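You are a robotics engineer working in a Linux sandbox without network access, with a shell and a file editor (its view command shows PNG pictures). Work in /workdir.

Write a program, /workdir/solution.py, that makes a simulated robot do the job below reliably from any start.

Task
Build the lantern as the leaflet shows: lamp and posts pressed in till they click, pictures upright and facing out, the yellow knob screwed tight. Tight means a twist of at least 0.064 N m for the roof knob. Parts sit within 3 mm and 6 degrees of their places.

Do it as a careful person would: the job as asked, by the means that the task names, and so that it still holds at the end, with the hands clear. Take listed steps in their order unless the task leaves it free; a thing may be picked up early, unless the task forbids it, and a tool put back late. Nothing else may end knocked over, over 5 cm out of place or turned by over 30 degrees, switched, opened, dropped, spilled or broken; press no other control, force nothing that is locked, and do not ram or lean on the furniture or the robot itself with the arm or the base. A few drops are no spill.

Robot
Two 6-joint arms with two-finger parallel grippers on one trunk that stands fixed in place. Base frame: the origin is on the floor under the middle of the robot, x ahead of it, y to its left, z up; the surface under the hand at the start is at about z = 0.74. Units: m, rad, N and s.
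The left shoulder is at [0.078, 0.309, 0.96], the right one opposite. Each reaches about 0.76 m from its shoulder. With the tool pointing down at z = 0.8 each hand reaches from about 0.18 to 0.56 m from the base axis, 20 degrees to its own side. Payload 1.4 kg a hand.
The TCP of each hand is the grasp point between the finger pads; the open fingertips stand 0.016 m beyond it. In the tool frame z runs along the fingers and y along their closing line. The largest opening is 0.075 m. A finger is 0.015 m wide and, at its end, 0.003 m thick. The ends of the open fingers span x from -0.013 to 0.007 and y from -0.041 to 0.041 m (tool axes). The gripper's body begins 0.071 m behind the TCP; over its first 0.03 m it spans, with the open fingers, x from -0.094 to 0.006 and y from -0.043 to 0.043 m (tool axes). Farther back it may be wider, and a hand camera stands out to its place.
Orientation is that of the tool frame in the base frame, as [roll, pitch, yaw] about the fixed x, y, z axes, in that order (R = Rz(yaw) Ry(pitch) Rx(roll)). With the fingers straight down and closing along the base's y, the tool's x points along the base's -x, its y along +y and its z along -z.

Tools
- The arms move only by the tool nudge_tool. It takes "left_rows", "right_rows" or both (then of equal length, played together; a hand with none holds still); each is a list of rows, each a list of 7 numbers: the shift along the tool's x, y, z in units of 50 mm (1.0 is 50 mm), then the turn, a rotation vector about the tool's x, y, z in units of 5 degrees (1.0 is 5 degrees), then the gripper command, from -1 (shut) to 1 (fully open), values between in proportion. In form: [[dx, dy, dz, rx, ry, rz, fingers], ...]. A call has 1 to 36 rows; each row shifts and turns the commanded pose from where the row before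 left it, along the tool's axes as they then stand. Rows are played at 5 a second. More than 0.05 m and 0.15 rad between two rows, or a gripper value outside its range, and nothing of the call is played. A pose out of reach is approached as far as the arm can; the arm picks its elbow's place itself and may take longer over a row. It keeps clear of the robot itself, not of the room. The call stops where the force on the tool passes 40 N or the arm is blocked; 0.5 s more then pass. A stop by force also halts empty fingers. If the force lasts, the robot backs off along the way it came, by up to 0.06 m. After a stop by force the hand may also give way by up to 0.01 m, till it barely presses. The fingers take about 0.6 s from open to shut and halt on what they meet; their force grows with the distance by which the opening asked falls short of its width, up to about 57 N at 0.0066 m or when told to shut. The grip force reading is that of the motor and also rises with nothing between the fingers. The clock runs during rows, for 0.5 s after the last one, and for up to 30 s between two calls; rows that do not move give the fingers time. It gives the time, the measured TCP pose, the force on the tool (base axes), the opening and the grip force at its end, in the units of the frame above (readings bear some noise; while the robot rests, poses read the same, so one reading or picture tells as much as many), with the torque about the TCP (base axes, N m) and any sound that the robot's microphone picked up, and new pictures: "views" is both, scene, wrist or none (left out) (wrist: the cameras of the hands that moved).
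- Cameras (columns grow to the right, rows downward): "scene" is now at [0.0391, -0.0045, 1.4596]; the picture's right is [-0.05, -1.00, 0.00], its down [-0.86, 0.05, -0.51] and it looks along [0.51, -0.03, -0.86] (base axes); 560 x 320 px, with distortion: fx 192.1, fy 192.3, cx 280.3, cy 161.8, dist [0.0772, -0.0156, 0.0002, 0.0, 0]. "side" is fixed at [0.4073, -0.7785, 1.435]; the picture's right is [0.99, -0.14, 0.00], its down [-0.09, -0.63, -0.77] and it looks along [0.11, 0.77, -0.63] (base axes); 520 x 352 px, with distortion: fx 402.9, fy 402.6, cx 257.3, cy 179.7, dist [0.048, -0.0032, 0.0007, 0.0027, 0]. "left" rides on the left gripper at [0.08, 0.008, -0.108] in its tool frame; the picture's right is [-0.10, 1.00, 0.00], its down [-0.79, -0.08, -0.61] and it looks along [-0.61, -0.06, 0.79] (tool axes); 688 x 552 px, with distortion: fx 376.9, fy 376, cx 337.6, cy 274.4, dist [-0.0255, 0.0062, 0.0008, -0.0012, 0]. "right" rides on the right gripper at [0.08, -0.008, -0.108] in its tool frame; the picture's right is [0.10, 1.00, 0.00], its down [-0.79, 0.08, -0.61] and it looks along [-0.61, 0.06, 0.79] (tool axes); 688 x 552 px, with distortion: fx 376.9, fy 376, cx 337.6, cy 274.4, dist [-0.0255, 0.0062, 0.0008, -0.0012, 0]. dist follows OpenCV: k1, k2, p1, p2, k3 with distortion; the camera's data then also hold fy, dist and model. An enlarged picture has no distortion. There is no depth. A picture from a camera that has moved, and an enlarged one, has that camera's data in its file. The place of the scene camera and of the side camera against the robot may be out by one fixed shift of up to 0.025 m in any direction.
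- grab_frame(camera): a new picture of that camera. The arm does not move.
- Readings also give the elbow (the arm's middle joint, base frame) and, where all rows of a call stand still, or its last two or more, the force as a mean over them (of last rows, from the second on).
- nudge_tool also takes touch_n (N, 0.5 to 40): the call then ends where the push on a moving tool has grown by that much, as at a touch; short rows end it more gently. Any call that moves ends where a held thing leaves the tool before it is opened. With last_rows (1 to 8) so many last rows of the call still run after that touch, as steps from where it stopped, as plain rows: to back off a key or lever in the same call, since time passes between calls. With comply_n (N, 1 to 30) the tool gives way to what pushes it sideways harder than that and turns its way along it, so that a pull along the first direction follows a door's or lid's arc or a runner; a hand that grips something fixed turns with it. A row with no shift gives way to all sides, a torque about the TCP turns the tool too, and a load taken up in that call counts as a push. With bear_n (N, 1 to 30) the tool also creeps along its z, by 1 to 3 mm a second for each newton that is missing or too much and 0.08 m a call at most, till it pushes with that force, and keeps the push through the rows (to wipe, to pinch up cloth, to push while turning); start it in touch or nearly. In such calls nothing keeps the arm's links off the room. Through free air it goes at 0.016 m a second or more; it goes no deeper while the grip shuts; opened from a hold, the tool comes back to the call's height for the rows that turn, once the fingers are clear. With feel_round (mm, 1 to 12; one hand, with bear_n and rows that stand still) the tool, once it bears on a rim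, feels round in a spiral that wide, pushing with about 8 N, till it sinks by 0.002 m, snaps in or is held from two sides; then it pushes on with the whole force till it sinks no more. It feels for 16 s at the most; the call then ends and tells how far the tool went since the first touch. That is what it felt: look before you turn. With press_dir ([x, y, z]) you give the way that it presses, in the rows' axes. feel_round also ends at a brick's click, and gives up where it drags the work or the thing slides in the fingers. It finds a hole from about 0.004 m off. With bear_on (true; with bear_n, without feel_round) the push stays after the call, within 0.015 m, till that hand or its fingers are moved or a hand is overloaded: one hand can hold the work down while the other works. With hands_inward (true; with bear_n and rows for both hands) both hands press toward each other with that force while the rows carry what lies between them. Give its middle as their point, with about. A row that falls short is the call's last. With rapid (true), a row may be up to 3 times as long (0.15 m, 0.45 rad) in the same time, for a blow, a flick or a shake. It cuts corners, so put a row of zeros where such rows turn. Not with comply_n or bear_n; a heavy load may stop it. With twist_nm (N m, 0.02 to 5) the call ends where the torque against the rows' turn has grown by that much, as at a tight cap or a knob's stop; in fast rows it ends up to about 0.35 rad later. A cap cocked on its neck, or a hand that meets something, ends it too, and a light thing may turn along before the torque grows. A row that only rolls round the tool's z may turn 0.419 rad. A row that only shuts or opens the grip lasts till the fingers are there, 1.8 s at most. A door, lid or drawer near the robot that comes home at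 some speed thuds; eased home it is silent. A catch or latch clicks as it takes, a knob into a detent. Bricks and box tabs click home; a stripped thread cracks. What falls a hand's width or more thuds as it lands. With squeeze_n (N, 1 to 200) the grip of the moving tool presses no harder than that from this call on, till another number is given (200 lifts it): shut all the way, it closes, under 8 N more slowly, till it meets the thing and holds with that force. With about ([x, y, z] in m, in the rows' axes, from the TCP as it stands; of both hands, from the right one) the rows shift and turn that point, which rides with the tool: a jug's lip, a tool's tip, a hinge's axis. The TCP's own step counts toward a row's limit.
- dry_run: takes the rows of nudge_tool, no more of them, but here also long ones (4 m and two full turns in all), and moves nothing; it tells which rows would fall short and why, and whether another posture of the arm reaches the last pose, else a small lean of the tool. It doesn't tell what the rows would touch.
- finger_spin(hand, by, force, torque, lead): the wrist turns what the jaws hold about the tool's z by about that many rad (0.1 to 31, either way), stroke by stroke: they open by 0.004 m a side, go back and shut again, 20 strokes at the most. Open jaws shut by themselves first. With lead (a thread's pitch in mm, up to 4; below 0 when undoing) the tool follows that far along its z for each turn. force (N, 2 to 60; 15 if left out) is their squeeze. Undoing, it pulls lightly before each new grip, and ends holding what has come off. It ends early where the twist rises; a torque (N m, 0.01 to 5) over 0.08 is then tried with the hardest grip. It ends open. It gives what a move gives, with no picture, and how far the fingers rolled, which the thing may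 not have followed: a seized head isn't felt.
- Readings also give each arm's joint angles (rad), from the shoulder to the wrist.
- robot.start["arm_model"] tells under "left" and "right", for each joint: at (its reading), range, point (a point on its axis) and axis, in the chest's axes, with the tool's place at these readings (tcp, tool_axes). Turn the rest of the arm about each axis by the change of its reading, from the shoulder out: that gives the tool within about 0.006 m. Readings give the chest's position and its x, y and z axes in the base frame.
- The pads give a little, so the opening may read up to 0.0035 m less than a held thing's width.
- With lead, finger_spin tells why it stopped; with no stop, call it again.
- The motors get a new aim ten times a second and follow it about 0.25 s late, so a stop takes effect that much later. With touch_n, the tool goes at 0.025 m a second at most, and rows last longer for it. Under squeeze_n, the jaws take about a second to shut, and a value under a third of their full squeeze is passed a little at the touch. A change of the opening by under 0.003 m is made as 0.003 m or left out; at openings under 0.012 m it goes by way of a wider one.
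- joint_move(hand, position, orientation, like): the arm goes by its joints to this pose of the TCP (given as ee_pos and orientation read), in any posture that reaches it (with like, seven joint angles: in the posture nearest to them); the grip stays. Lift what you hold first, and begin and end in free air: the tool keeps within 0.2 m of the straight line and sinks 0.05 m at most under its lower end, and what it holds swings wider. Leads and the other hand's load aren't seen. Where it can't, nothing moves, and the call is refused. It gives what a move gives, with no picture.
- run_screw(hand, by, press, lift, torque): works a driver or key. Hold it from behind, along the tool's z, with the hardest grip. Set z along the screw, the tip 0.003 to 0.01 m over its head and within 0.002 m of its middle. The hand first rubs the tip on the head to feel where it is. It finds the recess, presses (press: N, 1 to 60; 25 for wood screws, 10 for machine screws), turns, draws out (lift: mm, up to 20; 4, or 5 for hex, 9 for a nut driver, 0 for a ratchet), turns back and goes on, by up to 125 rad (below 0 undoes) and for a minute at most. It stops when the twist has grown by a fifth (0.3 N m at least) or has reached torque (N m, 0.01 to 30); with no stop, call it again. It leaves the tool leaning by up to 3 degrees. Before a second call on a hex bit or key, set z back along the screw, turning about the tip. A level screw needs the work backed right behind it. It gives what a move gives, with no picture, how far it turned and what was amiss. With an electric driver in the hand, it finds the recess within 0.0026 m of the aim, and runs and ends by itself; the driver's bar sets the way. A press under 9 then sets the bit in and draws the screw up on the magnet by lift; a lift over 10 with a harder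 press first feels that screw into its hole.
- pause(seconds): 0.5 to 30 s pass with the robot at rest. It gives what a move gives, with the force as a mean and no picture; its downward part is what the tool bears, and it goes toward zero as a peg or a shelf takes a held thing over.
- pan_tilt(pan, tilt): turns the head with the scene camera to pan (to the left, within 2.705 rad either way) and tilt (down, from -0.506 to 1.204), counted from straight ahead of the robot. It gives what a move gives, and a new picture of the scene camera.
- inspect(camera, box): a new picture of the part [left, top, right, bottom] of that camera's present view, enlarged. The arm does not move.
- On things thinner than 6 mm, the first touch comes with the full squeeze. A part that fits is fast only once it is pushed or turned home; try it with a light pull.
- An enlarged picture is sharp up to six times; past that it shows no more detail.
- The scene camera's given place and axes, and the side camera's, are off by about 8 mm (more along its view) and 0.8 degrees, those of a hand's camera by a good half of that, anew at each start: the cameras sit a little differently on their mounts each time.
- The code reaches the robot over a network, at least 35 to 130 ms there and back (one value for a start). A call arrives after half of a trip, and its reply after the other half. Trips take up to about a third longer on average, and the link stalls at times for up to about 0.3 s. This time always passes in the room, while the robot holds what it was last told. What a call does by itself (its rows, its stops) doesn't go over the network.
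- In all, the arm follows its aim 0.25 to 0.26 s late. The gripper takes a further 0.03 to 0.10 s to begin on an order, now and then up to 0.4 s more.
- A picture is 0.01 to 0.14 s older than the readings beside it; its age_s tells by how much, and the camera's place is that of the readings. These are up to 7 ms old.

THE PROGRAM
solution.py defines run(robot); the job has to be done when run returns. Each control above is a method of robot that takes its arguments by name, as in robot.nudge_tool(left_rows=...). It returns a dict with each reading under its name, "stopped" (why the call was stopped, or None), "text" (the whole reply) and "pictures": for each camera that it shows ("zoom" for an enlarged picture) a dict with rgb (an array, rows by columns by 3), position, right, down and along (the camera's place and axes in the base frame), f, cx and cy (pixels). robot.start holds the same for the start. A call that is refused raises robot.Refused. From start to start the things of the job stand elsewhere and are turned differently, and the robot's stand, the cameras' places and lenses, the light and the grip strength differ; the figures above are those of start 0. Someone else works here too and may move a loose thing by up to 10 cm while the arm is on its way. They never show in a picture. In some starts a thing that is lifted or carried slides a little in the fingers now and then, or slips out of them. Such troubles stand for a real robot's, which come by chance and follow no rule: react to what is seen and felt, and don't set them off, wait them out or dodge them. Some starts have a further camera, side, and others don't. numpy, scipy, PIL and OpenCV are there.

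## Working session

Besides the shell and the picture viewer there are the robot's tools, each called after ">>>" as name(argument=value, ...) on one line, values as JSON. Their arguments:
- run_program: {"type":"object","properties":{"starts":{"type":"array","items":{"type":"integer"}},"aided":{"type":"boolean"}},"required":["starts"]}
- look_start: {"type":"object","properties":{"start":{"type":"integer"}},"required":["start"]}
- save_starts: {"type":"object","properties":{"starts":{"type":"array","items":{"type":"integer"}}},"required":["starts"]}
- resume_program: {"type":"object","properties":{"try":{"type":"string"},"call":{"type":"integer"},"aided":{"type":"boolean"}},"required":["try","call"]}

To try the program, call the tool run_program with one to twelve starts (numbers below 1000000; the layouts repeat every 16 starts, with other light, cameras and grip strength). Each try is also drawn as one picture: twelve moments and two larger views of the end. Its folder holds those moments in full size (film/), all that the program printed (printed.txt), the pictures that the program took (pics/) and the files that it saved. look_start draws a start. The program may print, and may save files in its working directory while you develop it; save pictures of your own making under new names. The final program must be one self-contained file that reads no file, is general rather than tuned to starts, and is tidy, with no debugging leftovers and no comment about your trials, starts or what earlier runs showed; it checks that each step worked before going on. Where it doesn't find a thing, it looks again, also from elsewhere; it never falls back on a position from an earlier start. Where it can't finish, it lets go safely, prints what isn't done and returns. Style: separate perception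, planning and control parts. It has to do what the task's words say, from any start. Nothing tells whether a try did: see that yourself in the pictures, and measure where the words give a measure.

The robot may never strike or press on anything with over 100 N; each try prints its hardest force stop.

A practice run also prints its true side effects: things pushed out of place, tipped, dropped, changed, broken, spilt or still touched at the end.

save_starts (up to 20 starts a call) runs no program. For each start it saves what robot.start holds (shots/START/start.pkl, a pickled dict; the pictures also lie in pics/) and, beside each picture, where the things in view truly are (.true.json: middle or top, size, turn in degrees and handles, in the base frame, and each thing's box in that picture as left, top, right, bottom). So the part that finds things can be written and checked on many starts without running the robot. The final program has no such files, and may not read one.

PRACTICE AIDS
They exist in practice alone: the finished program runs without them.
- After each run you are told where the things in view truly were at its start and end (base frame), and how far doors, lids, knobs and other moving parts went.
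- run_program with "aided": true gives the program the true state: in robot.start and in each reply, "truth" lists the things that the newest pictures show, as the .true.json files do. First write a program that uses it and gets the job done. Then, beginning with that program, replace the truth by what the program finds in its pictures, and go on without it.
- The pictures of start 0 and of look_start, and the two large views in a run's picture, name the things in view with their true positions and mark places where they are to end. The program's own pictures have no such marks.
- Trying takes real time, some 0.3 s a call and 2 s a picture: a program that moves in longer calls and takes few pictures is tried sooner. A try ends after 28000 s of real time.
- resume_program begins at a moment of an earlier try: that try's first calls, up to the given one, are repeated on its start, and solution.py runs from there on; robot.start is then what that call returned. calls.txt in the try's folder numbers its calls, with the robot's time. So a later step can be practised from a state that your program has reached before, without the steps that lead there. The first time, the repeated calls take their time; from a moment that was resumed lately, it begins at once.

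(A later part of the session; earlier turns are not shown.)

```bash
cd /workdir && cat src/b_shapes.py src/c_parts.py
```

```text
# ---------------------------------------------------------------- shapes

def block(x, y, z):
    """Corners of a box in mm; a single number is a width about zero."""
    spans = [(-v / 2, v / 2) if np.isscalar(v) else v for v in (x, y, z)]
    return [(a, b, c) for a in spans[0] for b in spans[1] for c in spans[2]]


def lathe(profile, sides=48):
    """Points of a turned body in mm, from (radius, height) pairs."""
    angles = np.arange(sides) * 2 * np.pi / sides
    return [(r * np.cos(a), r * np.sin(a), z) for r, z in profile for a in angles]


class Solid:
    """A convex body of one paint, with its faces and edges."""

    def __init__(self, corners_mm, paint=None):
        self.corners = np.array(corners_mm, float) * MM
        self.paint = paint
        hull = ConvexHull(self.corners)
        self.planes = np.unique(hull.equations.round(7), axis=0)
        self.triangles = self.corners[hull.simplices]
        self.middle = self.corners.mean(0)
        self.radius = np.linalg.norm(self.corners - self.middle, axis=1).max()
        self.edges = []
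        normals = hull.equations[:, :3]
        for i, others in enumerate(hull.neighbors):
            for k, j in enumerate(others):
                if i < j and normals[i] @ normals[j] < 1 - 1e-7:
                    a, b = self.corners[np.delete(hull.simplices[i], k)]
                    self.edges.append((a, b, normals[i], normals[j]))

    def distance(self, points):
        """Signed distance to the nearest face's plane: below zero inside."""
        return (points @ self.planes[:, :3].T + self.planes[:, 3]).max(-1)

    def hides(self, eye, points, grow):
        """Which of the points lie behind this body as seen from the eye."""
        a = self.planes[:, :3] @ eye + self.planes[:, 3] - grow
        b = points @ self.planes[:, :3].T + self.planes[:, 3] - grow
        t = a / np.where(abs(a - b) < 1e-12, 1e-12, a - b)
        enter = np.where(a > 0, np.where(b > 0, 2.0, t), 0.0).max(1)
        leave = np.where((a <= 0) & (b > 0), t, 1.0).min(1)
        return enter < leave


class Shape:
    """Convex bodies and square holes, with sample points along their edges."""

    def __init__(self, solids, holes=(), spacing=2 * MM):
        self.solids = solids
        self.corners = np.vstack([s.corners for s in solids])
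        self.middle = (self.corners.min(0) + self.corners.max(0)) / 2
        self.radius = np.linalg.norm(self.corners - self.middle, axis=1).max()
        edges = [e + (s.paint,) for s in solids if s.paint for e in s.edges]
        for x, y, z, width in holes:
            for n in (EX, EY, -EX, -EY):
                middle = (np.array([x, y, z]) - n * width / 2) * MM
                half = np.cross(EZ, n) * width / 2 * MM
                edges.append((middle - half, middle + half, EZ, n, 'hole'))
        samples, paints = [], []
        for a, b, n1, n2, paint in edges:
            length = norm(b - a)
            count = max(int(length / spacing), min(4, int(length / (1.3 * MM))), 1)
            if length < 2.6 * MM:
                count = 1
            for s in (np.arange(count) + 1) / (count + 1):
                samples.append((a + s * (b - a), unit(b - a), n1, n2))
                paints.append(paint)
        samples = np.array(samples).reshape(-1, 4, 3)
        self.points, self.tangents, self.first, self.second = samples.transpose(1, 0, 2)
        self.paints = np.array(paints)
        self.sharp = (self.first * self.second).sum(1) < np.cos(55 * DEG)

    def skin(self, spacing):
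        """Points spread over the surface, corners included."""
        points = [self.corners]
        for solid in self.solids:
            for triangle in solid.triangles:
                n = int(np.ptp(triangle, axis=0).max() / spacing) + 1
                points.append(np.array([(i, j, n - i - j) for i in range(n + 1) for j in range(n + 1 - i)])
                              @ triangle / n)
        points = np.vstack(points)
        first = np.unique((points / spacing).round(), axis=0, return_index=True)[1]
        return np.unique(np.vstack([self.corners, points[first]]), axis=0)

    def distance(self, points):
        return np.min([solid.distance(points) for solid in self.solids], axis=0)

    def hides(self, T, points, grow):
        """Which points (camera frame) this shape covers when it stands at T."""
        back = inv(T)
        eye, local = back[:3, 3], apply(back, points)
        hidden = np.zeros(len(points), bool)
        rays = unit(local - eye)
        for solid in self.solids:
            miss = np.linalg.norm(np.cross(rays, solid.middle - eye), axis=1)
            near = ~hidden & (miss < solid.radius + 2 * abs(grow))
            if near.any():
                hidden[near] = solid.hides(eye, local[near], grow)
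        return hidden

    def visible_edges(self, T):
        """Indices of the samples in sight at T, and which lie on the outline."""
        sight = unit(inv(T)[:3, 3] - self.points)
        a, b = (self.first * sight).sum(1), (self.second * sight).sum(1)
        hole = self.paints == 'hole'
        outline = np.where(hole, a > 0, a * b < 0)
        crease = self.sharp & (np.minimum(a, b) > 0.03)
        index = np.flatnonzero(outline | crease)
        lifted = self.points[index] + 0.05 * MM * unit(self.first + self.second)[index]
        index = index[~self.hides(T, apply(T, lifted), -0.02 * MM)]
        return index, outline[index]


# ---------------------------------------------------------------- the kit and the hand (mm)

TABLE = 0.74
CORNER = 42.7
POST_HEIGHT = 92
SKIRT = 8
BOSS = 54
QUARTERS = [turn(EZ * k * 90 * DEG) for k in range(4)]


def at(x, y, z):
    return pose(np.array([x, y, z]) * MM)


def lying(height, middle, slope=0):
    return at(0, 0, height) @ turn(EY * (90 + slope) * DEG) @ at(0, 0, -middle)


def moved(corners, shift=(0, 0, 0), mirror=(1, 1, 1)):
    return (np.array(corners) + shift) * mirror


@dataclass(eq=False)
class Kind:
    """What all things of one sort have in common."""
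    name: str
    shape: Shape
    bulk: list              # convex bodies to keep clear of
    rests: list             # the ways it lies on the table
    sides: int = 1          # turns about its z that leave it looking the same
    slots: tuple = ()       # where it holds other things
    width: float = 0        # across the grip
    floor: float = 0        # how far down its z the fingers reach
    bite: float = 0         # how far below its axis they reach while it lies
    depth: float = 0        # how far it goes into its seat
    tilt: float = 0         # the handiest tilt of the hand, in degrees

    def __post_init__(self):
        self.paint = self.shape.solids[0].paint
        self.bulk = Shape([Solid(corners) for corners in self.bulk])
        self.skin = self.bulk.skin(7 * MM)


def post_shape():
    top = POST_HEIGHT
    ribs = [moved(block((1.85, 8), (1.85, 8), (0, top - 3)) + block((3.35, 8), (3.35, 8), (0, top)), mirror=(a, b, 1))
            for a in (-1, 1) for b in (-1, 1)]
    core = block(9.4, 9.4, (0, top - 3)) + block(6.5, 6.5, (0, top))
    peg = block(10, 10, (-10.7, 0)) + block(7.4, 7.4, (-12, 0))
    return Shape([Solid(corners, 'red') for corners in ribs + [core, peg]])


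def roof_shape():
    walls = [moved(wall, mirror=(a, a, 1)) for a in (-1, 1)
             for wall in (block((52.3, 56), 112, (0, SKIRT)), block(112, (52.3, 56), (0, SKIRT)))]
    teal = [block(132, 132, (SKIRT, 10.5)), block(26, 26, (38, BOSS))] + walls
    return Shape([Solid(corners, 'teal') for corners in teal] + [Solid(corners) for corners in ROOF_SLOPES]
                 + [Solid(lathe([(4, BOSS), (4, 63.2), (3, 65)], 24), 'grey')], spacing=3 * MM)


def rack_shape(plate, bar, height, holes=()):
    return Shape([Solid(block(*plate, (0, 3)), 'grey'), Solid(block(*bar, (3, height)), 'grey')], holes, 4 * MM)


ROOF_SLOPES = [block(a, a, (9, low)) + block(b, b, (9, high))
               for a, low, b, high in ((130, 10.4, 90, 15), (90, 15, 58, 24), (58, 24, 26, 38))]
SHEET = block((0, 3), 420, (0, 1)) + block((148, 151), 420, (264, 265))

BASE = Kind('base', Shape([Solid(block(114, 114, (-14, 0)), 'brown'), Solid(block(122, 122, (-26, -14)), 'brown')],
                          [(0, 0, 0, 12.8)] + [(a * CORNER, b * CORNER, 0, 10.8) for a in (-1, 1) for b in (-1, 1)],
                          4 * MM),
            [block(114, 114, (-26, 0)) + block(122, 122, (-26, -14))], [at(0, 0, 26)], 4)
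LAMP = Kind('lamp', Shape([Solid(lathe([(18.2, 0), (19, 0.8), (19, 17.2), (18.2, 18)]), 'pale'),
                           Solid(block(12, 12, (-7.8, 0)) + block(9.6, 9.6, (-9, 0)), 'black'),
                           Solid(lathe([(7.5, 18), (8, 26), (5.5, 35), (1, 43)], 12))]),
            [lathe([(19, 0), (19, 18)], 12), block(12, 12, (-9, 42))], [lying(18.2, 9)], 4,
            width=38, floor=3.5, bite=8, depth=9)
POST = Kind('post', post_shape(), [block(16, 16, (0, POST_HEIGHT)), block(10, 10, (-12, 0))], [lying(8, 40)], 4,
            width=16, floor=68, bite=4, depth=12, tilt=-20)
PANEL = Kind('panel', Shape([Solid(block(75, 3, (0, 90)), 'pale')]), [block(75, 3, (0, 90))],
             [at(0, 45, 1.5) @ turn(EX * 90 * DEG)], 2, width=3, floor=60, depth=POST_HEIGHT, tilt=-10)
ROOF = Kind('roof', roof_shape(), ROOF_SLOPES + [block(132, 132, (SKIRT, 11)), block(112, 112, (0, SKIRT)),
                                                 block(26, 26, (38, BOSS)), block(8, 8, (BOSS, 65))], [np.eye(4)], 4,
            width=26, floor=41, depth=SKIRT, tilt=-20)
KNOB = Kind('knob', Shape([Solid(lathe([(12.7, 0), (12.7, 12.8), (5.5, 18)]), 'yellow'),
                           Solid(lathe([(5, 18), (8.1, 22), (8.1, 25.4), (0.9, 34)]), 'yellow')]),
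            [lathe([(13, 0), (13, 13), (8, 26), (1, 34)], 12)], [lying(12.3, 12), np.eye(4)], 12,
            width=25.4, floor=3, bite=7.5, depth=11)
POST_RACK = Kind('post rack', rack_shape((42, 208), (28, 184), 18), [block(42, 208, (0, 18))], [np.eye(4)], 2,
                 [at(0, y, 18) for y in (-75, -25, 25, 75)])
PANEL_RACK = Kind('panel rack', rack_shape((90, 228), (76, 204), 17), [block(90, 228, (0, 18))], [np.eye(4)], 2,
                  [at(x, y, 4) @ QUARTERS[1] for x in (-30, 30) for y in (-55, 55)])
STAND = Kind('stand', rack_shape((40, 56), (26, 26), 13, [(0, 0, 13, 13.2)]),
             [block(40, 56, (0, 6)), block(26, 26, (0, 13))], [np.eye(4)], 2, [at(0, 0, 13)])
LEAFLET = Kind('leaflet', Shape([Solid(SHEET, 'pale')], spacing=10 * MM), [SHEET + block((0, 195), 420, (0, 1))],
               [at(-75, 0, 0)])

# Sections of a finger: z, x of its sloping edge, y of its inner and outer face.
FINGER_SECTIONS = [(14.1, -4.3, -0.1, 2.8), (2.1, -17.5, 0.3, 4.8), (-12.9, -29.7, 0.9, 7.5),
                   (-23.9, -38.5, 1.4, 12.1), (-33.9, -46.7, 1.7, 16.2), (-41.9, -57.7, 2.1, 19.6),
                   (-50, -94, 2, 24), (-64, -94, 2, 26)]
FINGER_END = np.array([(6.5, 0, 15), (-4.5, 0, 15)]) * MM
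PAD = np.array([-2, 0, 4]) * MM
PALM = Shape([Solid(block((-94, 10), 100, (-85, -57))), Solid(moved(lathe([(34, -200), (34, -85)], 10), (-44, 0, 0)))])
CAMERA_MOUNT = Shape([Solid(moved(block(28, 44, 28), (86, 0, -116))), Solid(block((-14, 80), 30, (-142, -124)))])
LINKS = [Shape([Solid(lathe([(radius, -radius), (radius, length + radius)], 10))])
         for radius, length in ((50, 264), (45, 252), (40, 84))]


@lru_cache(None)
def fingers(opening):
    """Both fingers at an opening given in mm."""
    solids = []
    for side in (-1, 1):
        rings = [[(x, side * (opening / 2 + y), z) for x in (back, 6.6) for y in (inner, outer)]
                 for z, back, inner, outer in FINGER_SECTIONS]
        solids += [Solid(a + b, 'dark' if b[0][2] > -45 else None) for a, b in zip(rings, rings[1:])]
    for solid in solids:
        solid.edges = [e for e in solid.edges if e[0][2] != e[1][2] or e[0][2] > 14 * MM]
    return Shape(solids, spacing=1.5 * MM)


@lru_cache(None)
def hand_skin(opening):
    return np.vstack([fingers(opening).skin(9 * MM), PALM.skin(16 * MM), CAMERA_MOUNT.skin(14 * MM)])
```

```bash
cd /workdir && cat src/d_vision.py src/e_world.py
```

```text
# ---------------------------------------------------------------- perception: pictures

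def ramp(v, zero, one):
    return np.clip((v - zero) / (one - zero), 0, 1)


def likeness(rgb, paint):
    """How much each colour looks like the paint, from 0 to 1."""
    r, g, b = (rgb[..., k] + 1.5 for k in range(3))
    if paint == 'red':
        return ramp(g / r - 0.6 * np.clip((b - g) / r + 0.1, 0, 0.4), 0.48, 0.36) * ramp(r, 10, 22) * ramp(b / r, 1.1, 0.9)
    if paint in ('brown', 'hole'):
        return (ramp(g / r, 0.74, 0.66) * ramp(g / r, 0.38, 0.48)
                * ramp(b / g, 0.35, 0.5) * ramp(b / g, 1.05, 0.92))
    if paint == 'yellow':
        return ramp(b / g, 0.52, 0.38) * ramp(g / r, 0.55, 0.66) * ramp(g / r, 1.1, 0.98)
    if paint == 'teal':
        return ramp(r / g, 0.8, 0.55) * ramp(b / g, 0.55, 0.7) * ramp(b / g, 1.3, 1.15)
    if paint == 'wood':
        return ramp(b / r, 0.68, 0.62) * ramp(b / r, 0.3, 0.38) * ramp(g / r, 0.6, 0.68) * ramp(r, 60, 90)
    if paint == 'pale':
        return ramp(b / r, 0.64, 0.76) * ramp(r, 70, 100)
    if paint == 'grey':
        return ramp(b / r, 0.72, 0.88) * ramp(b / r, 1.45, 1.3) * ramp(r, 30, 50)
    if paint == 'dark':
        return ramp(r, 115, 85) * ramp(b / r, 0.48, 0.6) * ramp(g / r, 0.66, 0.74) * ramp(g / r, 1.7, 1.4)
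    return ramp(np.maximum(r, g), 150, 50)


class View:
    """A picture without distortion, and its camera's pose as read."""

    def __init__(self, camera, picture):
        self.camera = camera
        rgb = np.asarray(picture['rgb'], np.uint8)
        self.f, self.centre = picture['f'], np.array([picture['cx'], picture['cy']]) - 0.5
        self.size = np.array(rgb.shape[1::-1])
        if 'dist' in picture:
            lens, ideal = ([[self.f, 0, self.centre[0]], [0, fy, self.centre[1]], [0, 0, 1]]
                           for fy in (picture['fy'], self.f))
            maps = cv2.initUndistortRectifyMap(np.array(lens), np.array(picture['dist'], float), None,
                                               np.array(ideal), rgb.shape[1::-1], cv2.CV_32FC1)
            rgb = cv2.remap(rgb, *maps, cv2.INTER_CUBIC, borderMode=cv2.BORDER_REPLICATE)
        self.rgb = rgb
        axes = np.array([picture['right'], picture['down'], picture['along']]).T
        self.pose = pose(picture['position'], Rotation.from_matrix(axes).as_matrix())
        self.blurs = {}

    def blurred(self, sigma):
        key = round(np.log2(sigma) * 2) / 2
        if key not in self.blurs:
            self.blurs[key] = cv2.GaussianBlur(self.rgb.astype(np.float32), (0, 0), 2 ** key)
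        return self.blurs[key]

    def project(self, points):
        points = np.asarray(points)
        return self.f * points[..., :2] / np.maximum(points[..., 2:], 1e-3) + self.centre

    def rays(self, pixels):
        flat = (np.asarray(pixels, float) - self.centre) / self.f
        return np.concatenate([flat, np.ones_like(flat[..., :1])], -1)

    def holds(self, pixels, margin=3):
        return ((pixels > margin) & (pixels < self.size - 1 - margin)).all(-1)

    def colours(self, pixels, sigma=0.7):
        at = np.asarray(pixels, np.float32).reshape(len(pixels), -1, 2)
        values = cv2.remap(self.blurred(sigma), at[..., 0], at[..., 1], cv2.INTER_LINEAR,
                           borderMode=cv2.BORDER_REPLICATE)
        return values.reshape(np.shape(pixels)[:-1] + (3,))


# ---------------------------------------------------------------- perception: fitting shapes to edges

class EdgeMatch:
    """A shape's visible edge samples, each paired with an edge in the picture."""

    def __init__(self, view, shape, T, reach, covers=(), creases=True):
        index, outline = shape.visible_edges(T)
        points = apply(T, shape.points[index])
        keep = view.holds(view.project(points)) & (points[:, 2] > 0.02) & (outline | creases)
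        for other, place, grow in covers:
            keep[keep] = ~other.hides(place, points[keep], grow)
        index, outline, points = index[keep], outline[keep], points[keep]
        self.view, self.local, self.outline = view, shape.points[index], outline
        self.paints = shape.paints[index]
        self.weight = np.zeros(len(index))
        self.normal = self.found = np.zeros((len(index), 2))
        if len(index):
            pixels = view.project(points)
            along = unit(view.project(points + 1e-4 * shape.tangents[index] @ T[:3, :3].T) - pixels)
            outward = (shape.first + shape.second)[index]
            outward = np.where((self.paints == 'hole')[:, None], shape.second[index], outward)
            outward = view.project(points + 1e-4 * outward @ T[:3, :3].T) - pixels
            normal = along[:, ::-1] * (1, -1)
            self.normal = normal * np.where((normal * outward).sum(1) < 0, -1, 1)[:, None]
            self.found = pixels + self.normal * (self.search(pixels, along, reach)[:, None] if reach else 0)

    def search(self, pixels, along, reach):
        """Offset of the likeliest colour step along each normal; sets the weights."""
        step = max(1.0, reach / 12)
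        half = int(np.ceil(reach / step)) + 3
        offsets = np.arange(-half, half + 1) * step
        line = pixels[:, None] + offsets[None, :, None] * self.normal[:, None]
        colour = sum(self.view.colours(line + s * step * along[:, None], 0.7 * step) for s in (-1.5, 0, 1.5)) / 3
        slope = np.linalg.norm(colour[:, 2:] - colour[:, :-2], axis=2)
        before, here, after = slope[:, 1:-3], slope[:, 2:-2], slope[:, 3:-1]
        inner, outer = colour[:, 1:-5], colour[:, 5:-1]
        score = np.zeros_like(here)
        for paint in set(self.paints):
            rows = self.paints == paint
            a, b = likeness(inner[rows], paint), likeness(outer[rows], paint)
            if paint == 'hole':
                score[rows] = (0.3 + 0.7 * a) * ramp(outer[rows][..., 0] / (inner[rows][..., 0] + 1), 0.85, 0.6)
            elif paint == 'black':
                darker = ramp(inner[rows][..., 0] / (outer[rows][..., 0] + 1), 0.92, 0.75)
                score[rows] = ramp(a, 0, 0.3) * darker * self.outline[rows, None]
            else:
                alike = 0.3 if reach < 5 or paint == 'pale' else 0.0
                score[rows] = np.where(self.outline[rows, None], a * (1 - (1 - alike) * b), 0.6 * a * b)
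        score *= ramp(here, 2.5, 12) * here / (here + 8) * ((here >= before) & (here > after))
        best = (score * np.exp(-0.7 * (offsets[3:-3] / reach) ** 2)).argmax(1)
        pick = np.arange(len(best)), best
        self.weight = np.where(score[pick] > 0.06, score[pick], 0) * np.where(self.paints == 'hole', 3, 1)
        bend = np.minimum(before[pick] - 2 * here[pick] + after[pick], -1e-6)
        return offsets[3:-3][best] + step * np.clip(0.5 * (before[pick] - after[pick]) / bend, -0.5, 0.5)

    def errors(self, T):
        """Distances in pixels from the found edges, and their slopes for a twist of the shape."""
        points = apply(T, self.local)
        error = ((self.view.project(points) - self.found) * self.normal).sum(1)
        depth = points[:, 2:]
        g = np.c_[self.normal, -(self.normal * points[:, :2] / depth).sum(1)] * self.view.f / depth @ T[:3, :3]
        return error, np.c_[g, np.cross(self.local, g)]


class Fit:
    """Pose of a shape in a camera's frame, refined from a guess with the given covariance."""

    def __init__(self, view, shape, guess, covariance, reach, covers=(), start=None):
        prior = np.linalg.inv(covariance)
        T = guess if start is None else start
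        reaches = [max(reach, 3.0)]
        while reaches[-1] > 3.0:
            reaches.append(max(3.0, reaches[-1] * 0.6))
        for radius in reaches + [2.0]:
            match = EdgeMatch(view, shape, T, radius, covers, creases=radius < 5)
            for scale in np.array([1.0, 0.7, 0.45, 0.3]) * radius:
                error, J = match.errors(T)
                weight = match.weight / (1 + (error / scale) ** 2) ** 2 / max(1.0, radius / 3) ** 2
                pull = J.T @ (weight * error) + prior @ twist(inv(guess) @ T)
                T = T @ untwist(-np.linalg.solve((J.T * weight) @ J + prior, pull))
        error, J = match.errors(T)
        # Blur and rounded edges shift a whole outline in or out, so that much is left open.
        swell = weight * match.outline
        slack = 1 / (swell.sum() + 1 / (0.3 + 0.06 * MM * view.f / T[2, 3]) ** 2)
        self.information = (J.T * weight) @ J - np.outer(J.T @ swell, J.T @ swell) * slack
        self.slope = J.T @ (weight * error) - J.T @ swell * (swell @ error) * slack
        self.pose, self.match = T, match
        self.agree = (match.weight > 0) & (abs(error) < 1.2)
        self.count = int(self.agree.sum())
        self.share = self.agree[match.outline].sum() / max(1, match.outline.sum())


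def in_line(shape, T, other, place, slack):
    """Whether two shapes can overlap as the camera sees them."""
    a, b = apply(T, shape.middle), apply(place, other.middle)
    if norm(b) < 1.2 * other.radius:
        return True
    return norm(unit(a) - unit(b)) < 1.2 * ((shape.radius + slack) / norm(a) + other.radius / norm(b))


def slide(view, shape, guesses, reach, covers=()):
    """The best of the guesses after sliding each across the picture by up to reach pixels."""
    size = shape.radius / guesses[0][2, 3] * view.f
    step = float(np.clip(min(reach / 14, size / 12), 1, 8))
    colour = cv2.resize(view.rgb.astype(np.float32), None, fx=1 / step, fy=1 / step, interpolation=cv2.INTER_AREA)
    n = int(np.ceil(reach / step))
    maps = {}
    for paint in set(shape.paints):
        value = likeness(colour, paint)
        if paint == 'hole':
            value = 2.5 * np.clip(colour[..., 0], 20, 70) / 50
        maps[paint] = np.pad(cv2.GaussianBlur(value.astype(np.float32), (0, 0), 0.8), n + 3, 'edge')
    dy, dx = np.mgrid[-n:n + 1, -n:n + 1]
    best = (-1.0, guesses[0])
    for T in guesses:
        match = EdgeMatch(view, shape, T, 0, covers, creases=False)
        pixels = (match.found + 0.5) / step - 0.5
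        score = np.zeros(dx.shape, np.float32)
        for sign in (1, -1):
            for (x, y), paint in zip((pixels - sign * 1.5 * match.normal + 3).round().astype(int), match.paints):
                score += sign * maps[paint][y:y + 2 * n + 1, x:x + 2 * n + 1]
        score *= np.exp(-0.25 * (dx * dx + dy * dy) / n ** 2) / (len(pixels) + 5)
        k = np.unravel_index(score.argmax(), score.shape)
        if score[k] > best[0]:
            depth = apply(T, shape.middle)[2]
            best = (float(score[k]), pose(np.array([dx[k], dy[k], 0]) * step * depth / view.f) @ T)
    return best


# ---------------------------------------------------------------- perception: where everything is

UNKNOWNS = 180


class Frame:
    """A pose, and how a small twist of it depends on the unknowns."""

    def __init__(self, T, J=None):
        self.T, self.J = T, np.zeros((6, UNKNOWNS)) if J is None else J

    def __matmul__(self, other):
        other = other if isinstance(other, Frame) else Frame(other)
        return Frame(self.T @ other.T, adjoint(inv(other.T)) @ self.J + other.J)

    def inverse(self):
        return Frame(inv(self.T), -adjoint(self.T) @ self.J)


class Belief:
    """One Kalman filter over the poses of all things and the errors of the arms and cameras."""

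    def __init__(self):
        self.P = np.zeros((UNKNOWNS, UNKNOWNS))
        self.owners = []

    def enrol(self, owner, sigma):
        first = self.owners[-1].index.stop if self.owners else 0
        owner.index = slice(first, first + len(sigma))
        self.owners.append(owner)
        self.loosen(owner.index, np.diag(sigma))

    def loosen(self, index, root):
        self.P[index, index] += root @ root.T

    def rewrite(self, index, J):
        """Makes some unknowns a linear function of all."""
        self.P[index] = J @ self.P
        self.P[:, index] = self.P @ J.T

    def covariance(self, frame):
        return frame.J @ self.P @ frame.J.T

    def surprise(self, H, residual, noise):
        return float(residual @ np.linalg.solve(H @ self.P @ H.T + noise, residual))

    def update(self, H, residual, noise):
        gain = np.linalg.solve(H @ self.P @ H.T + noise, H @ self.P).T
        keep = np.eye(UNKNOWNS) - gain @ H
        self.P = keep @ self.P @ keep.T + gain @ noise @ gain.T
        for owner in self.owners:
            owner.correct(gain[owner.index] @ residual)

    def pin(self, frame, target, sigma):
        """Takes in that a frame is known to stand at the target."""
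        self.update(frame.J, twist(inv(frame.T) @ target), np.diag(sigma ** 2))


class Body:
    """Something rigid that stands in the room or rides on a parent."""

    def __init__(self, belief, local, sigma, parent=None, kind=None):
        self.belief, self.local, self.parent, self.kind = belief, local, parent, kind
        self.known = False
        belief.enrol(self, sigma)

    def correct(self, step):
        self.local = self.local @ untwist(step)

    @property
    def T(self):
        return self.local if self.parent is None else self.parent.T @ self.local

    @property
    def middle(self):
        return apply(self.T, self.kind.shape.middle)

    def frame(self, seen_from=None):
        frame = Frame(self.local, np.eye(UNKNOWNS)[self.index])
        frame = frame if self.parent is None else self.parent.frame() @ frame
        return frame if seen_from is None else seen_from.frame().inverse() @ frame

    def put(self, frame, parent=None):
        self.local, self.parent = frame.T, parent
        self.belief.rewrite(self.index, frame.J)

    def attach(self, parent):
        self.put(self.frame(parent), parent)

    def loosen(self, sigma, axes):
        """Allows that it has moved by about sigma along and about the given axes."""
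        self.belief.loosen(self.index, adjoint(inv(self.T) @ axes) * sigma)

    def rides_on(self, other):
        return self.parent is other or isinstance(self.parent, Body) and self.parent.rides_on(other)

    def rest(self):
        """Takes in that it lies on the table in the nearest of its ways."""
        T = self.T
        way = min(self.kind.rests, key=lambda way: abs(tilt_of(way) - tilt_of(T)))
        on_side = tilt_of(way) > 0.2
        heading = T[:3, 2] if on_side else T[:3, 0]
        level = turn(EZ * angle_about(EZ, way[:3, 2 if on_side else 0], heading))
        pivot = apply(inv(way), way[2, 3] * EZ)
        grip = pose(pivot, rot(cross(EZ, T[:3, :3].T @ (level @ way)[:3, 2])).T @ T[:3, :3].T @ level[:3, :3])
        target = pose([*apply(T, pivot)[:2], TABLE + way[2, 3]], level)
        sigma = spread((500, 500, 0.5), (90, 2, 90)) if on_side else spread((500, 500, 0.2), (0.15, 0.15, 90))
        self.belief.pin(self.frame() @ grip, target, sigma)


class Hand:
    """Where a hand truly is, given its motors' angles: zero errors, sag, play and a wandering rest."""

    OFFSET = np.array([20, 25, 25, 45, 35, 45]) * 1e-3
    SAG = np.array([0, 30, 40, 80, 80, 50]) * 1e-3
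    PLAY = np.array([2.5, 1, 1, 3, 4, 4]) * 1e-3
    WANDER = np.array([1, 1, 1.5, 3, 3, 3]) * 1e-3

    def __init__(self, belief, side, chain):
        self.belief, self.side, self.chain = belief, side, chain
        self.foot = Body(belief, pose(chain.foot), spread(6, 1.2))
        self.errors = np.zeros((4, 6))
        belief.enrol(self, np.r_[self.OFFSET, self.SAG, self.PLAY, self.WANDER])
        self.q, self.way, self.width = chain.at, np.zeros(6), 0.075
        self.T = self.forward(self.q)

    def correct(self, step):
        self.errors += step.reshape(4, 6)
        self.T = self.forward(self.q)

    def causes(self, q):
        T, points, axes = self.chain.links(q)
        levers = cross(axes.T, (apply(T, (-0.044, 0, -0.1)) - points).T)[2]
        return np.array([np.ones(6), levers, self.way, np.ones(6)])

    def bend(self, q):
        return (self.causes(q) * self.errors).sum(0)

    def stance(self):
        return self.foot.T @ pose(-self.chain.foot)

    def forward(self, q):
        return self.stance() @ self.chain.forward(q + self.bend(q))

    def inverse(self, T):
        """Motor angles that truly put the tool at T, or None."""
        q = self.chain.inverse(inv(self.stance()) @ T)
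        return None if q is None else q - self.bend(q - self.errors[0])

    def frame(self):
        causes = self.causes(self.q)
        q = self.q + self.bend(self.q)
        T = self.chain.forward(q)
        slopes = np.kron(np.eye(2), T[:3, :3].T) @ self.chain.jacobian(q)
        J = np.zeros((6, UNKNOWNS))
        J[:, self.index] = np.tile(slopes, 4) * causes.ravel()
        return self.foot.frame() @ Frame(pose(-self.chain.foot) @ T, J)

    def arrive(self, q, way, width):
        travel = abs(q - self.q).max()
        change = (travel / 0.4 + 0.01) * (travel > 0.0015) + 0.15 * abs(way - self.way) ** 2
        keep = np.exp(-change)
        wander = slice(self.index.stop - 6, self.index.stop)
        self.belief.rewrite(wander, np.eye(UNKNOWNS)[wander] * keep[:, None])
        self.belief.loosen(wander, np.diag(self.WANDER * np.sqrt(1 - keep ** 2)))
        self.q, self.way, self.width = q, way, width
        self.T = self.forward(q)

    def limbs(self, q):
        """Poses of the tool and of the arm's three long links."""
        T, points, axes = self.chain.links(q + self.errors[0] + self.errors[3])
        along = unit(np.diff(points[1:5], axis=0))
        links = [pose(p, np.array([cross(axes[1], z), axes[1], z]).T) for p, z in zip(points[1:4], along)]
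        return self.forward(q), [self.stance() @ link for link in links]

    def pieces(self):
        T, links = self.limbs(self.q)
        return [(fingers(round(self.width / MM)), T), (PALM, T), (CAMERA_MOUNT, T)] + list(zip(LINKS, links))


class World:
    """The hands, the cameras and the things of the job."""

    def __init__(self, start):
        self.belief = Belief()
        chest = pose(start['chest position'], np.array(start['chest axes']).T)
        self.hands = {side: Hand(self.belief, side, Chain(start['arm_model'][side], chest))
                      for side in ('left', 'right')}
        self.cameras = {}
        self.things = []
        self.leaflet, self.base, self.roof, self.post_rack, self.panel_rack, self.stand, self.lamp, self.knob = map(
            self.add, (LEAFLET, BASE, ROOF, POST_RACK, PANEL_RACK, STAND, LAMP, KNOB))
        self.posts = [self.add(POST) for _ in range(4)]
        self.panels = [self.add(PANEL) for _ in range(4)]

    def add(self, kind):
        self.things.append(Body(self.belief, np.eye(4), np.zeros(6), kind=kind))
        return self.things[-1]

    def known(self):
        return [thing for thing in self.things if thing.known]
```

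```bash
cd /workdir && cat src/f_eyes.py src/g_plan.py
```

```text
# ---------------------------------------------------------------- perception: finding and measuring things

class Sighting:
    """A fit as a measurement of a thing's frame in a camera, for the Kalman filter."""

    def __init__(self, fit, shape):
        self.fit = fit
        middle = apply(fit.pose, shape.middle)
        ray = pose(middle, rot(unit(cross(EZ, middle)) * np.arccos(unit(middle)[2])))
        far = norm(middle) / MM
        floor = adjoint(inv(fit.pose) @ ray) * spread(0.05 + np.array([3e-4, 3e-4, 1.2e-3]) * far, 0.12)
        values, vectors = np.linalg.eigh(fit.information)
        firm = values > 1e-9 * values.max()
        self.rows = (vectors * np.sqrt(abs(values))).T[firm]
        self.rest = -(vectors.T @ fit.slope)[firm] / np.sqrt(values[firm])
        self.noise = np.eye(firm.sum()) + self.rows @ floor @ floor.T @ self.rows.T

    def terms(self, frame):
        return self.rows @ frame.J, self.rest - self.rows @ twist(inv(self.fit.pose) @ frame.T), self.noise


class Eyes:
    """Takes pictures and brings what they show into the world's belief."""

    def __init__(self, robot, world):
        self.robot, self.world, self.belief = robot, world, world.belief
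        self.lenses = {}
        self.overview = None

    def picture(self, camera):
        self.lenses[camera] = View(camera, self.robot.grab_frame(camera=camera)['pictures'][camera])
        return self.lenses[camera]

    def close_up(self, camera, points):
        """An enlarged picture of these points, or None if they are out of sight."""
        lens = self.lenses[camera]
        local = apply(inv(self.world.cameras[camera].T), points)
        pixels = lens.project(local)
        if local[:, 2].min() < 0.01 or not lens.holds(pixels).any():
            return None
        low, high = np.clip(pixels.min(0), 0, lens.size), np.clip(pixels.max(0), 0, lens.size)
        finest = max(1 / 6, lens.f / local[:, 2].mean() / 7000)
        size = lens.size * np.clip(((high - low) / lens.size).max(), finest, 1)
        corner = np.clip((low + high - size) / 2, 0, lens.size - size)
        if size[0] > 0.85 * lens.size[0]:
            return self.picture(camera)
        box = np.r_[corner, corner + size].astype(int).tolist()
        return View(camera, self.robot.inspect(camera=camera, box=box)['pictures']['zoom'])

    def look(self, camera, things, margin=8 * MM):
        """Measures these things in one enlarged picture; tells for each whether it was seen."""
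        corners = np.vstack([apply(thing.T, thing.kind.bulk.corners) for thing in things])
        view = self.close_up(camera, np.vstack([corners + margin * way for way in (EX, EY, -EX, -EY)]))
        return [view is not None and self.measure(view, thing) for thing in things]

    def covers(self, view, thing):
        """What may hide a thing: shapes, their poses in the camera and a margin."""
        back = inv(self.world.cameras[view.camera].T)
        covers = [(other.kind.shape, back @ other.T, 0.5 * MM) for other in self.world.known() if other is not thing]
        for side, hand in self.world.hands.items():
            own = side == view.camera
            covers += [(shape, back @ T, (1.2 if own else 4) * MM) for shape, T in hand.pieces()[:2 if own else None]]
        return covers

    def fit(self, view, shape, guess, covariance, covers):
        """The best fit near a guess, searching as far as its covariance allows."""
        middle = apply(guess, shape.middle)
        scale = view.f / max(middle[2], 0.05)
        lever = adjoint(pose(-middle) @ guess)[:2]
        doubt = 3 * np.sqrt(np.linalg.eigvalsh(lever @ covariance @ lever.T).max())
        swing = 2 * shape.radius * np.sqrt(min(covariance[3, 3], covariance[4, 4]) + 1e-4)
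        loose = covariance + np.diag(spread(1, 1) ** 2)
        covers = [cover for cover in covers if in_line(shape, guess, *cover[:2], doubt + swing)]
        starts = [guess]
        if doubt > 3 * MM:
            starts.insert(0, slide(view, shape, [guess], min(doubt * scale, 220), covers)[1])
        best = None
        for start in starts:
            reach = np.clip((min(doubt, 3 * MM) + min(swing, 3 * MM)) * scale, 4, 28)
            for radius in (reach, min(reach, 9)):
                fit = Fit(view, shape, guess, loose, radius, covers, start)
                start = fit.pose
                best = fit if best is None or fit.count > best.count else best
                if best.share > 0.9:
                    return best
        return best

    def take(self, sighting, frame, gate=45):
        """Puts a sighting of frame() into the belief unless it contradicts it."""
        H, residual, noise = sighting.terms(frame())
        if self.belief.surprise(H, residual, noise) > gate:
            return False
        for blur in (400, 20):
            if residual @ np.linalg.solve(noise, residual) > 10 * blur:
                self.belief.update(H, residual, noise * blur)
                H, residual, noise = sighting.terms(frame())
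        self.belief.update(H, residual, noise)
        return True

    def measure(self, view, thing, share=0.55):
        """Refines a thing's place from a picture; False if it is not seen about there."""
        camera, shape = self.world.cameras[view.camera], thing.kind.shape
        seen = thing.frame(camera)
        corners = apply(seen.T, shape.corners)
        if corners[:, 2].min() < 0.01 or view.holds(view.project(corners)).mean() < 0.3:
            return False
        fit = self.fit(view, shape, seen.T, self.belief.covariance(seen), self.covers(view, thing))
        if fit.share < share or fit.count < 25:
            return False
        sighting = Sighting(fit, shape)
        if self.take(sighting, lambda: thing.frame(camera)):
            return True
        if fit.share < 0.8:
            return False
        thing.loosen(spread(2, 2), pose(thing.middle))
        return self.take(sighting, lambda: thing.frame(camera))

    def mount_head(self):
        reply = self.robot.pan_tilt(pan=0.0, tilt=1.0)
        self.overview = self.lenses['scene'] = View('scene', reply['pictures']['scene'])
        self.world.cameras['scene'] = Body(self.belief, self.overview.pose, spread(16, 0.8))

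    def mount_wrist(self, side):
        """Finds how a camera sits on its hand from the outline of the open fingers."""
        hand, view = self.world.hands[side], self.picture(side)
        if side not in self.world.cameras:
            self.world.cameras[side] = Body(self.belief, inv(hand.chain.forward(hand.q)) @ view.pose,
                                            spread(4.5, 0.4), hand)
        camera, shape = self.world.cameras[side], fingers(round(hand.width / MM))
        seen = camera.frame(hand).inverse()
        fit = self.fit(view, shape, seen.T, self.belief.covariance(seen), [(PALM, seen.T, 6 * MM)])
        return fit.share > 0.7 and self.take(Sighting(fit, shape), lambda: camera.frame(hand).inverse())

    def ground(self, view, pixels, height):
        """Where the rays of these pixels come down to a height above the table."""
        T = self.world.cameras[view.camera].T
        rays = view.rays(pixels) @ T[:3, :3].T
        return T[:3, 3] + rays * (TABLE + height - T[2, 3]) / np.minimum(rays[..., 2:], -1e-3)

    def patches(self, view, thing):
        """Spots within the arms' reach that show the thing's paint and belong to nothing else."""
        cell = 3 * MM
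        x, y = np.mgrid[0.15:0.9:cell, -0.8:0.8:cell]
        kind = thing.kind
        spots = np.dstack([x, y, np.full(x.shape, TABLE + apply(kind.rests[0], kind.shape.middle)[2])])
        local = apply(inv(self.world.cameras[view.camera].T), spots)
        pixels = view.project(local)
        paint = likeness(view.colours(pixels), kind.paint) * view.holds(pixels)
        painted = paint > 0.3
        for shape, T, grow in self.covers(view, thing):
            painted[painted] = ~shape.hides(T, 1.5 * local[painted], grow + 2 * MM)
        size = kind.shape.radius / cell
        score = cv2.GaussianBlur((paint * painted).astype(np.float32), (0, 0), 0.35 * size)
        found = []
        while len(found) < 5 and score.max() > 0.04:
            peak = np.unravel_index(score.argmax(), score.shape)
            found.append(spots[peak])
            score[np.hypot(x - x[peak], y - y[peak]) < 1.2 * kind.shape.radius] = 0
        return found

    def guesses(self, view, thing, spot, step):
        """Poses in the camera of a thing that rests at a spot, for each of its ways and turns."""
        back, kind = inv(self.world.cameras[view.camera].T), thing.kind
        return [back @ pose([*spot[:2], TABLE]) @ turn(EZ * yaw * DEG) @ way for way in kind.rests
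                for yaw in np.arange(0, 360 / (1 if tilt_of(way) > 0.2 else kind.sides), step)]

    def find(self, view, thing):
        """Searches a picture for a thing that rests anywhere on the table."""
        camera, shape = self.world.cameras[view.camera], thing.kind.shape
        covers = self.covers(view, thing)
        rough = []
        for spot in self.patches(view, thing):
            guesses = self.guesses(view, thing, spot, 10 if shape.radius > 0.06 else 30)
            reach = (0.5 * shape.radius + 5 * MM) * view.f / guesses[0][2, 3]
            rough.append(slide(view, shape, guesses, reach, covers))
        for _, T in sorted(rough, key=lambda item: -item[0])[:3]:
            spot = apply(camera.T @ T, shape.middle)
            close = self.close_up(view.camera, spot + (shape.radius + 15 * MM) * np.array([EX, EY, -EX, -EY]))
            fit = None if close is None else self.best_rest(close, thing, spot, covers)
            if fit is not None and fit.share > 0.65 and fit.count > 40:
                thing.put(camera.frame() @ fit.pose)
                thing.loosen(spread(30, 15), pose(thing.middle))
                self.take(Sighting(fit, shape), lambda: thing.frame(camera))
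                thing.rest()
                thing.known = True
                return True
        return False

    def best_rest(self, view, thing, spot, covers):
        """The best fit among all the ways a thing can rest at a spot."""
        camera, shape = self.world.cameras[view.camera], thing.kind.shape
        guesses = self.guesses(view, thing, spot, 6 if shape.radius > 0.06 else 20)
        scale = view.f / guesses[0][2, 3]
        covers = [cover for cover in covers if in_line(shape, guesses[0], *cover[:2], 0.03)]
        slid = sorted((slide(view, shape, [guess], 14 * MM * scale, covers) for guess in guesses),
                      key=lambda item: -item[0])
        fits = []
        for _, T in slid[:3]:
            seen = camera.frame().inverse() @ (camera.T @ T)
            level = adjoint(inv(camera.T @ T) @ pose(spot)) * spread((4, 4, 2), (2, 2, 8))
            covariance = self.belief.covariance(seen) + level @ level.T
            fit = Fit(view, shape, T, covariance, np.clip(0.12 * shape.radius * scale, 5, 25), covers)
            fits.append(Fit(view, shape, T, covariance, 5, covers, fit.pose))
        return max(fits, key=lambda fit: fit.share)

    def find_racked(self, view, rack, things):
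        """Expects a thing in each slot of a rack; tells how many are seen there."""
        for thing, slot in zip(things, rack.kind.slots):
            thing.put(Frame(slot), rack)
            thing.loosen(spread((0.6, 0.6, 0.4), 1), thing.T)
            thing.known = True
        return sum(self.look(view.camera, things, 15 * MM))

    def bare_table(self, points):
        """Which of these points showed the table's wood in the first overview."""
        local = apply(inv(self.world.cameras['scene'].T), points)
        return likeness(self.overview.colours(self.overview.project(local)), 'wood') > 0.5


# ---------------------------------------------------------------- planning

class Setback(Exception):
    """A step went wrong in a way that may be put right by trying again."""


ROBOT_STAND = Shape([Solid(block((-150, 165), 860, (0, 900))), Solid(block((-100, 10), 100, (900, 1500)))])
LINK_SKINS = [link.skin(45 * MM) for link in LINKS]
APPROACH = 45 * MM
HOVER = 14 * MM


def opening_for(kind):
    return kind.width + 14


def is_upright(T):
    return T[2, 2] > 0.8


class Space:
    """The room round one hand as it stands now."""

    def __init__(self, world, hand, without=()):
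        self.hand = hand
        placed = [(thing.kind.bulk, thing.T) for thing in world.known() if thing not in without]
        placed += [piece for other in world.hands.values() if other is not hand for piece in other.pieces()]
        self.obstacles = [(shape, inv(T), apply(T, shape.middle)) for shape, T in placed + [(ROBOT_STAND, np.eye(4))]]

    def gaps(self, points, horizon=0.06):
        """How far each point is from the table and from all things."""
        gap = np.minimum(points[:, 2] - TABLE, horizon)
        for shape, back, middle in self.obstacles:
            near = ((points - middle) ** 2).sum(1) < (shape.radius + horizon) ** 2
            if near.any():
                gap[near] = np.minimum(gap[near], shape.distance(apply(back, points[near])))
        return gap

    def slack(self, q, opening, load=np.zeros((0, 3)), margin=2 * MM):
        """The arm's clearance as a share of what it needs, which grows away from the fingertips."""
        T, links = self.hand.limbs(q)
        skin = hand_skin(round(opening))
        arm = np.vstack([apply(link, points) for link, points in zip(links[1:], LINK_SKINS[1:])])
        need = margin + np.r_[0.045 * np.linalg.norm(skin - FINGER_END.mean(0), axis=1), np.zeros(len(load)),
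                              np.full(len(arm), 12 * MM)]
        return float((self.gaps(np.vstack([apply(T, skin), apply(T, load), arm])) / need).min())

    def room(self, q):
        chain = self.hand.chain
        return -1.0 if q is None else min(chain.room(q), chain.room(q + self.hand.errors[0]) + 0.02)

    def cost(self, T, opening, rise):
        """How awkward it is to work at T and to come down to it from that high; infinite if it can't be done."""
        postures = [self.hand.inverse(T), self.hand.inverse(raised(T, rise))]
        room = min(map(self.room, postures))
        if room < 0.04:
            return np.inf
        slack = min(self.slack(q, opening) for q in postures)
        return 0.1 / room + 1 / slack ** 3 if slack > 0.95 else np.inf

    def lifted(self, q, height, inward=0.0):
        """A posture like q with the hand at least that high and drawn in that far."""
        chain = self.hand.chain
        p = chain.forward(q)[:3, 3]
        target = np.r_[p[:2] - inward * unit((p - chain.foot)[:2]), max(height, p[2])]
        for _ in range(8):
            miss = np.clip(target - chain.forward(q)[:3, 3], -0.05, 0.05)
            rows = chain.jacobian(q) * np.array([1, 1, 1, 0.1, 0.1, 0.1])[:, None]
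            q = q + np.linalg.solve(rows.T @ rows + 1e-3 * np.eye(6), rows[:3].T @ miss)
            q = np.clip(q, chain.range[:, 0] + 0.12, chain.range[:, 1] - 0.12)
        return q

    def route(self, start, goal, opening, load, margin):
        """Postures to pass on the way from start to goal."""
        ends = [(self.hand.forward(q), 0.8 * self.slack(q, opening, load, margin) - 0.1) for q in (start, goal)]

        def clear(a, b):
            steps = int(abs(b - a).max() / 0.04) + 2
            for s in np.random.default_rng(0).permutation(steps) + 1:
                q = a + (b - a) * s / steps
                T = self.hand.forward(q)
                need = min([1.0] + [slack + distance_between(T, end) / 0.05 for end, slack in ends])
                if self.slack(q, opening, load, margin) < need:
                    return False
            return True

        low = min(end[2, 3] for end, _ in ends)
        ways = [[]] + [[(start, low + rise, inward), (goal, low + rise, inward)]
                       for inward in (0, 0.08, 0.16) for rise in np.arange(0.03, 0.32, 0.04)]
        ways += [[(start, low + rise, 0), (start, low + rise, 0.12), (goal, low + rise, 0.12), (goal, low + rise, 0)]
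                 for rise in np.arange(0.05, 0.36, 0.05)]
        for way in ways:
            path = [start] + [self.lifted(*via) for via in way] + [goal]
            if all(clear(a, b) for a, b in zip(path, path[1:])):
                return path[1:]
        raise Setback('no free way for the %s arm' % self.hand.side)


def distance_between(A, B):
    step = twist(inv(A) @ B)
    return norm(step[:3]) + 0.1 * norm(step[3:])


def grasps(kind, T):
    """Tool poses that take a part at T, each with its tilt; below zero the camera's side is down."""
    axis = T[:3, 2]
    if is_upright(T):
        closings = [T[:3, :3] @ rot(EZ * k * 2 * np.pi / kind.sides) @ EY for k in range(kind.sides)]
        down, tilts = -axis, (-40, -30, -20, -10, 0, 10, 20)
    else:
        across = unit(cross(EZ, axis))
        closings, down, tilts = [across, -across], cross(across, axis), (-52, -47, -35, -20, 0, 15, 30, 35)
    for y, tilt in product(closings, tilts):
        z = rot(y * tilt * DEG) @ down
        R = np.array([cross(y, z), y, z]).T
        end = FINGER_END @ R.T
        p = T[:3, 3] + axis * (kind.floor * MM - (end @ axis).min())
        if not is_upright(T):
            yield pose(p + down * (kind.bite * MM - (end @ down).max()), R), tilt
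            continue
        side = cross(y, down)
        tool = pose(p - side * (R @ PAD @ side), R)
        if kind is PANEL:
            tool = pose(side * (8 + 0.4 * tilt) * MM) @ tool
        yield tool, tilt


def leans(kind, tool):
    """A grasp, and for a panel also with the lean that its slot allows, which lengthens the reach."""
    return [(tool @ turn(EX * lean * DEG), abs(lean) / 4) for lean in ((0, -4, 4) if kind is PANEL else (0,))]


def setting(kind, goal, hold):
    """The tool pose that brings a held part to its goal; the knob may be let go leaning, as it rights itself."""
    tool = goal @ inv(hold)
    if kind is KNOB and is_upright(goal):
        tilt = angle_about(tool[:3, 1], -EZ, tool[:3, 2])
        lean = np.clip(np.clip(tilt, -47 * DEG, 30 * DEG) - tilt, -14 * DEG, 14 * DEG)
        pivot = pose(goal[:3, 3])
        tool = raised(pivot @ turn(tool[:3, 1] * lean) @ inv(pivot) @ tool, abs(lean) * kind.width / 2 * MM)
    return tool


@dataclass
class Move:
    """One hand takes a part by a grasp and brings it to a goal."""
    cost: float = np.inf
    hand: Hand = None
    grasp: np.ndarray = None
    goal: np.ndarray = None
    final: bool = True


def cheapest(moves):
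    return min(moves, key=lambda move: move.cost, default=Move())


class Transfer:
    """Plans how to bring a part to one of its goals, by way of another resting place if need be."""

    def __init__(self, world, thing, goals, rise):
        self.thing, self.kind, self.goals, self.rise = thing, thing.kind, goals, max(rise + HOVER, 30 * MM)
        load = [other for other in world.known() if other is thing or other.rides_on(thing)]
        self.spaces = {hand: Space(world, hand, load) for hand in world.hands.values()}
        self.endings = {}

    def ending(self, hand, hold):
        """The best goal for a part held that way."""
        key = hand.side, (hold.round(3) + 0.0).tobytes()
        if key not in self.endings:
            tools = [(setting(self.kind, goal, hold), goal) for goal in self.goals]
            self.endings[key] = cheapest(
                Move(self.spaces[hand].cost(tool, self.kind.width + 10, self.rise), hand, None, goal)
                for tool, goal in tools if tool[2, 2] < -0.45)
        return self.endings[key]

    def direct(self, T):
        moves = []
        for (hand, space), (tool, tilt) in product(self.spaces.items(), grasps(self.kind, T)):
            end = self.ending(hand, inv(tool) @ T)
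            if np.isfinite(end.cost):
                moves += [Move(end.cost + space.cost(grasp, opening_for(self.kind), APPROACH) + extra
                               + abs(tilt - self.kind.tilt) / (40 if is_upright(T) else 150), hand, grasp, end.goal)
                          for grasp, extra in leans(self.kind, tool)]
        return cheapest(moves)


class Planner:
    """Chooses grasps, resting places, viewpoints and the building site."""

    def __init__(self, world, bare_table):
        self.world, self.bare_table = world, bare_table

    def free_spots(self, load, radius, count=10):
        """Well spread, roomy spots on the table that one of the arms reaches with ease."""
        grid = np.array([(x, y, TABLE) for x in np.arange(0.24, 0.54, 0.02) for y in np.arange(-0.56, 0.57, 0.02)])
        ring = np.array(lathe([(radius / MM + 20, 0), (radius / MM / 2, 0)], 12)) * MM
        grid = grid[self.bare_table(grid[:, None] + ring).all(1)]
        gap = np.full(len(grid), radius + 0.08)
        for thing in self.world.known():
            if thing not in load:
                gap = np.minimum(gap, flat_distance(grid, thing))
        reach = np.min([abs(np.linalg.norm((grid - hand.chain.foot)[:, :2], axis=1) - 0.35)
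                        for hand in self.world.hands.values()], axis=0)
        merit = np.where(gap > radius + 15 * MM, gap - 0.4 * reach - 0.03 * abs(grid[:, 1]), -np.inf)
        spots = []
        while len(spots) < count and np.isfinite(merit).any():
            spots.append(grid[merit.argmax()])
            merit[np.linalg.norm(grid - spots[-1], axis=1) < 0.075] = -np.inf
        return spots

    def resting_places(self, thing, way=None, turns=12):
        """Poses on the free table for a part that rests in the given way, or as it does now."""
        if way is None:
            way = pose([*-thing.middle[:2], -TABLE]) @ thing.T
        radius = np.linalg.norm(apply(way, thing.kind.bulk.corners)[:, :2], axis=1).max()
        return [pose(spot) @ turn(EZ * k * 2 * np.pi / turns) @ way
                for spot in self.free_spots([thing], radius) for k in range(turns)]

    def next_move(self, thing, goals, rise=0.0):
        """The first move of the best way to one of the goals."""
        onward = Transfer(self.world, thing, goals, rise)
        best = onward.direct(thing.T)
        if best.cost > 4 and thing.parent is None:
            stages = self.resting_places(thing)
            if thing.kind is LAMP and self.world.stand.known:
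                stages += [self.world.stand.T @ STAND.slots[0] @ quarter for quarter in QUARTERS]
            stages = sorted(((onward.direct(T).cost, T) for T in stages), key=lambda stage: stage[0])
            for cost, T in stages:
                if cost + 2.5 >= best.cost:
                    break
                first = Transfer(self.world, thing, [T], 0.0).direct(thing.T)
                best = cheapest([best, Move(first.cost + cost + 0.5, first.hand, first.grasp, T, False)])
        if not np.isfinite(best.cost):
            raise Setback('no way to bring the %s to its place' % thing.kind.name)
        return best

    def viewpoints(self, hand, point, margin, ranges=(0.24, 0.32, 0.42)):
        """Free postures from which the hand's camera sees a point above its fingertips."""
        space, mount = Space(self.world, hand), self.world.cameras[hand.side].local
        bearing = np.arctan2(*(point - hand.chain.foot)[1::-1])
        postures = []
        for yaw, tilt, bank in product((-80, -40, 0, 40, 80), (5, 25, 45, 60), (-20, 0, 20)):
            R = rot(EZ * bearing) @ rot(-EY * tilt * DEG) @ rot(EX * bank * DEG) @ rot(EZ * yaw * DEG) @ DOWN
            for far in ranges:
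                q = hand.inverse(pose(point - R @ apply(mount, far * unit([0, -0.36, 1])), R))
                if space.room(q) > 0.15 and space.slack(q, 75, margin=margin) > 1:
                    postures.append(q)
                    break
        return postures


DOWN = np.diag([-1.0, 1.0, -1.0])


def flat_distance(points, thing):
    """Distance of points from a thing's outline on the table."""
    edges = ConvexHull(apply(thing.T, thing.kind.bulk.corners)[:, :2]).equations
    return (points[..., :2] @ edges[:, :2].T + edges[:, 2]).max(-1)


def parking(hand, bearing=None):
    """The tool pose in which a hand waits: drawn in, high and swung to its own side."""
    bearing = np.sign(hand.chain.foot[1]) * 45 * DEG if bearing is None else bearing
    return pose([*hand.chain.foot[:2], 0], rot(EZ * bearing)) @ pose([0.25, 0, 1.02], rot(-EY * 15 * DEG) @ DOWN)


def post_seats():
    return [at(a * CORNER, b * CORNER, 0) for a, b in ((1, 1), (-1, 1), (-1, -1), (1, -1))]


def panel_seats():
    """A panel's picture faces along its y, so outward in these seats."""
    return [quarter @ at(0, CORNER, 0) for quarter in QUARTERS]


ROOF_SEAT = at(0, 0, POST_HEIGHT - SKIRT)
KNOB_SEAT = at(0, 0, BOSS)
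```

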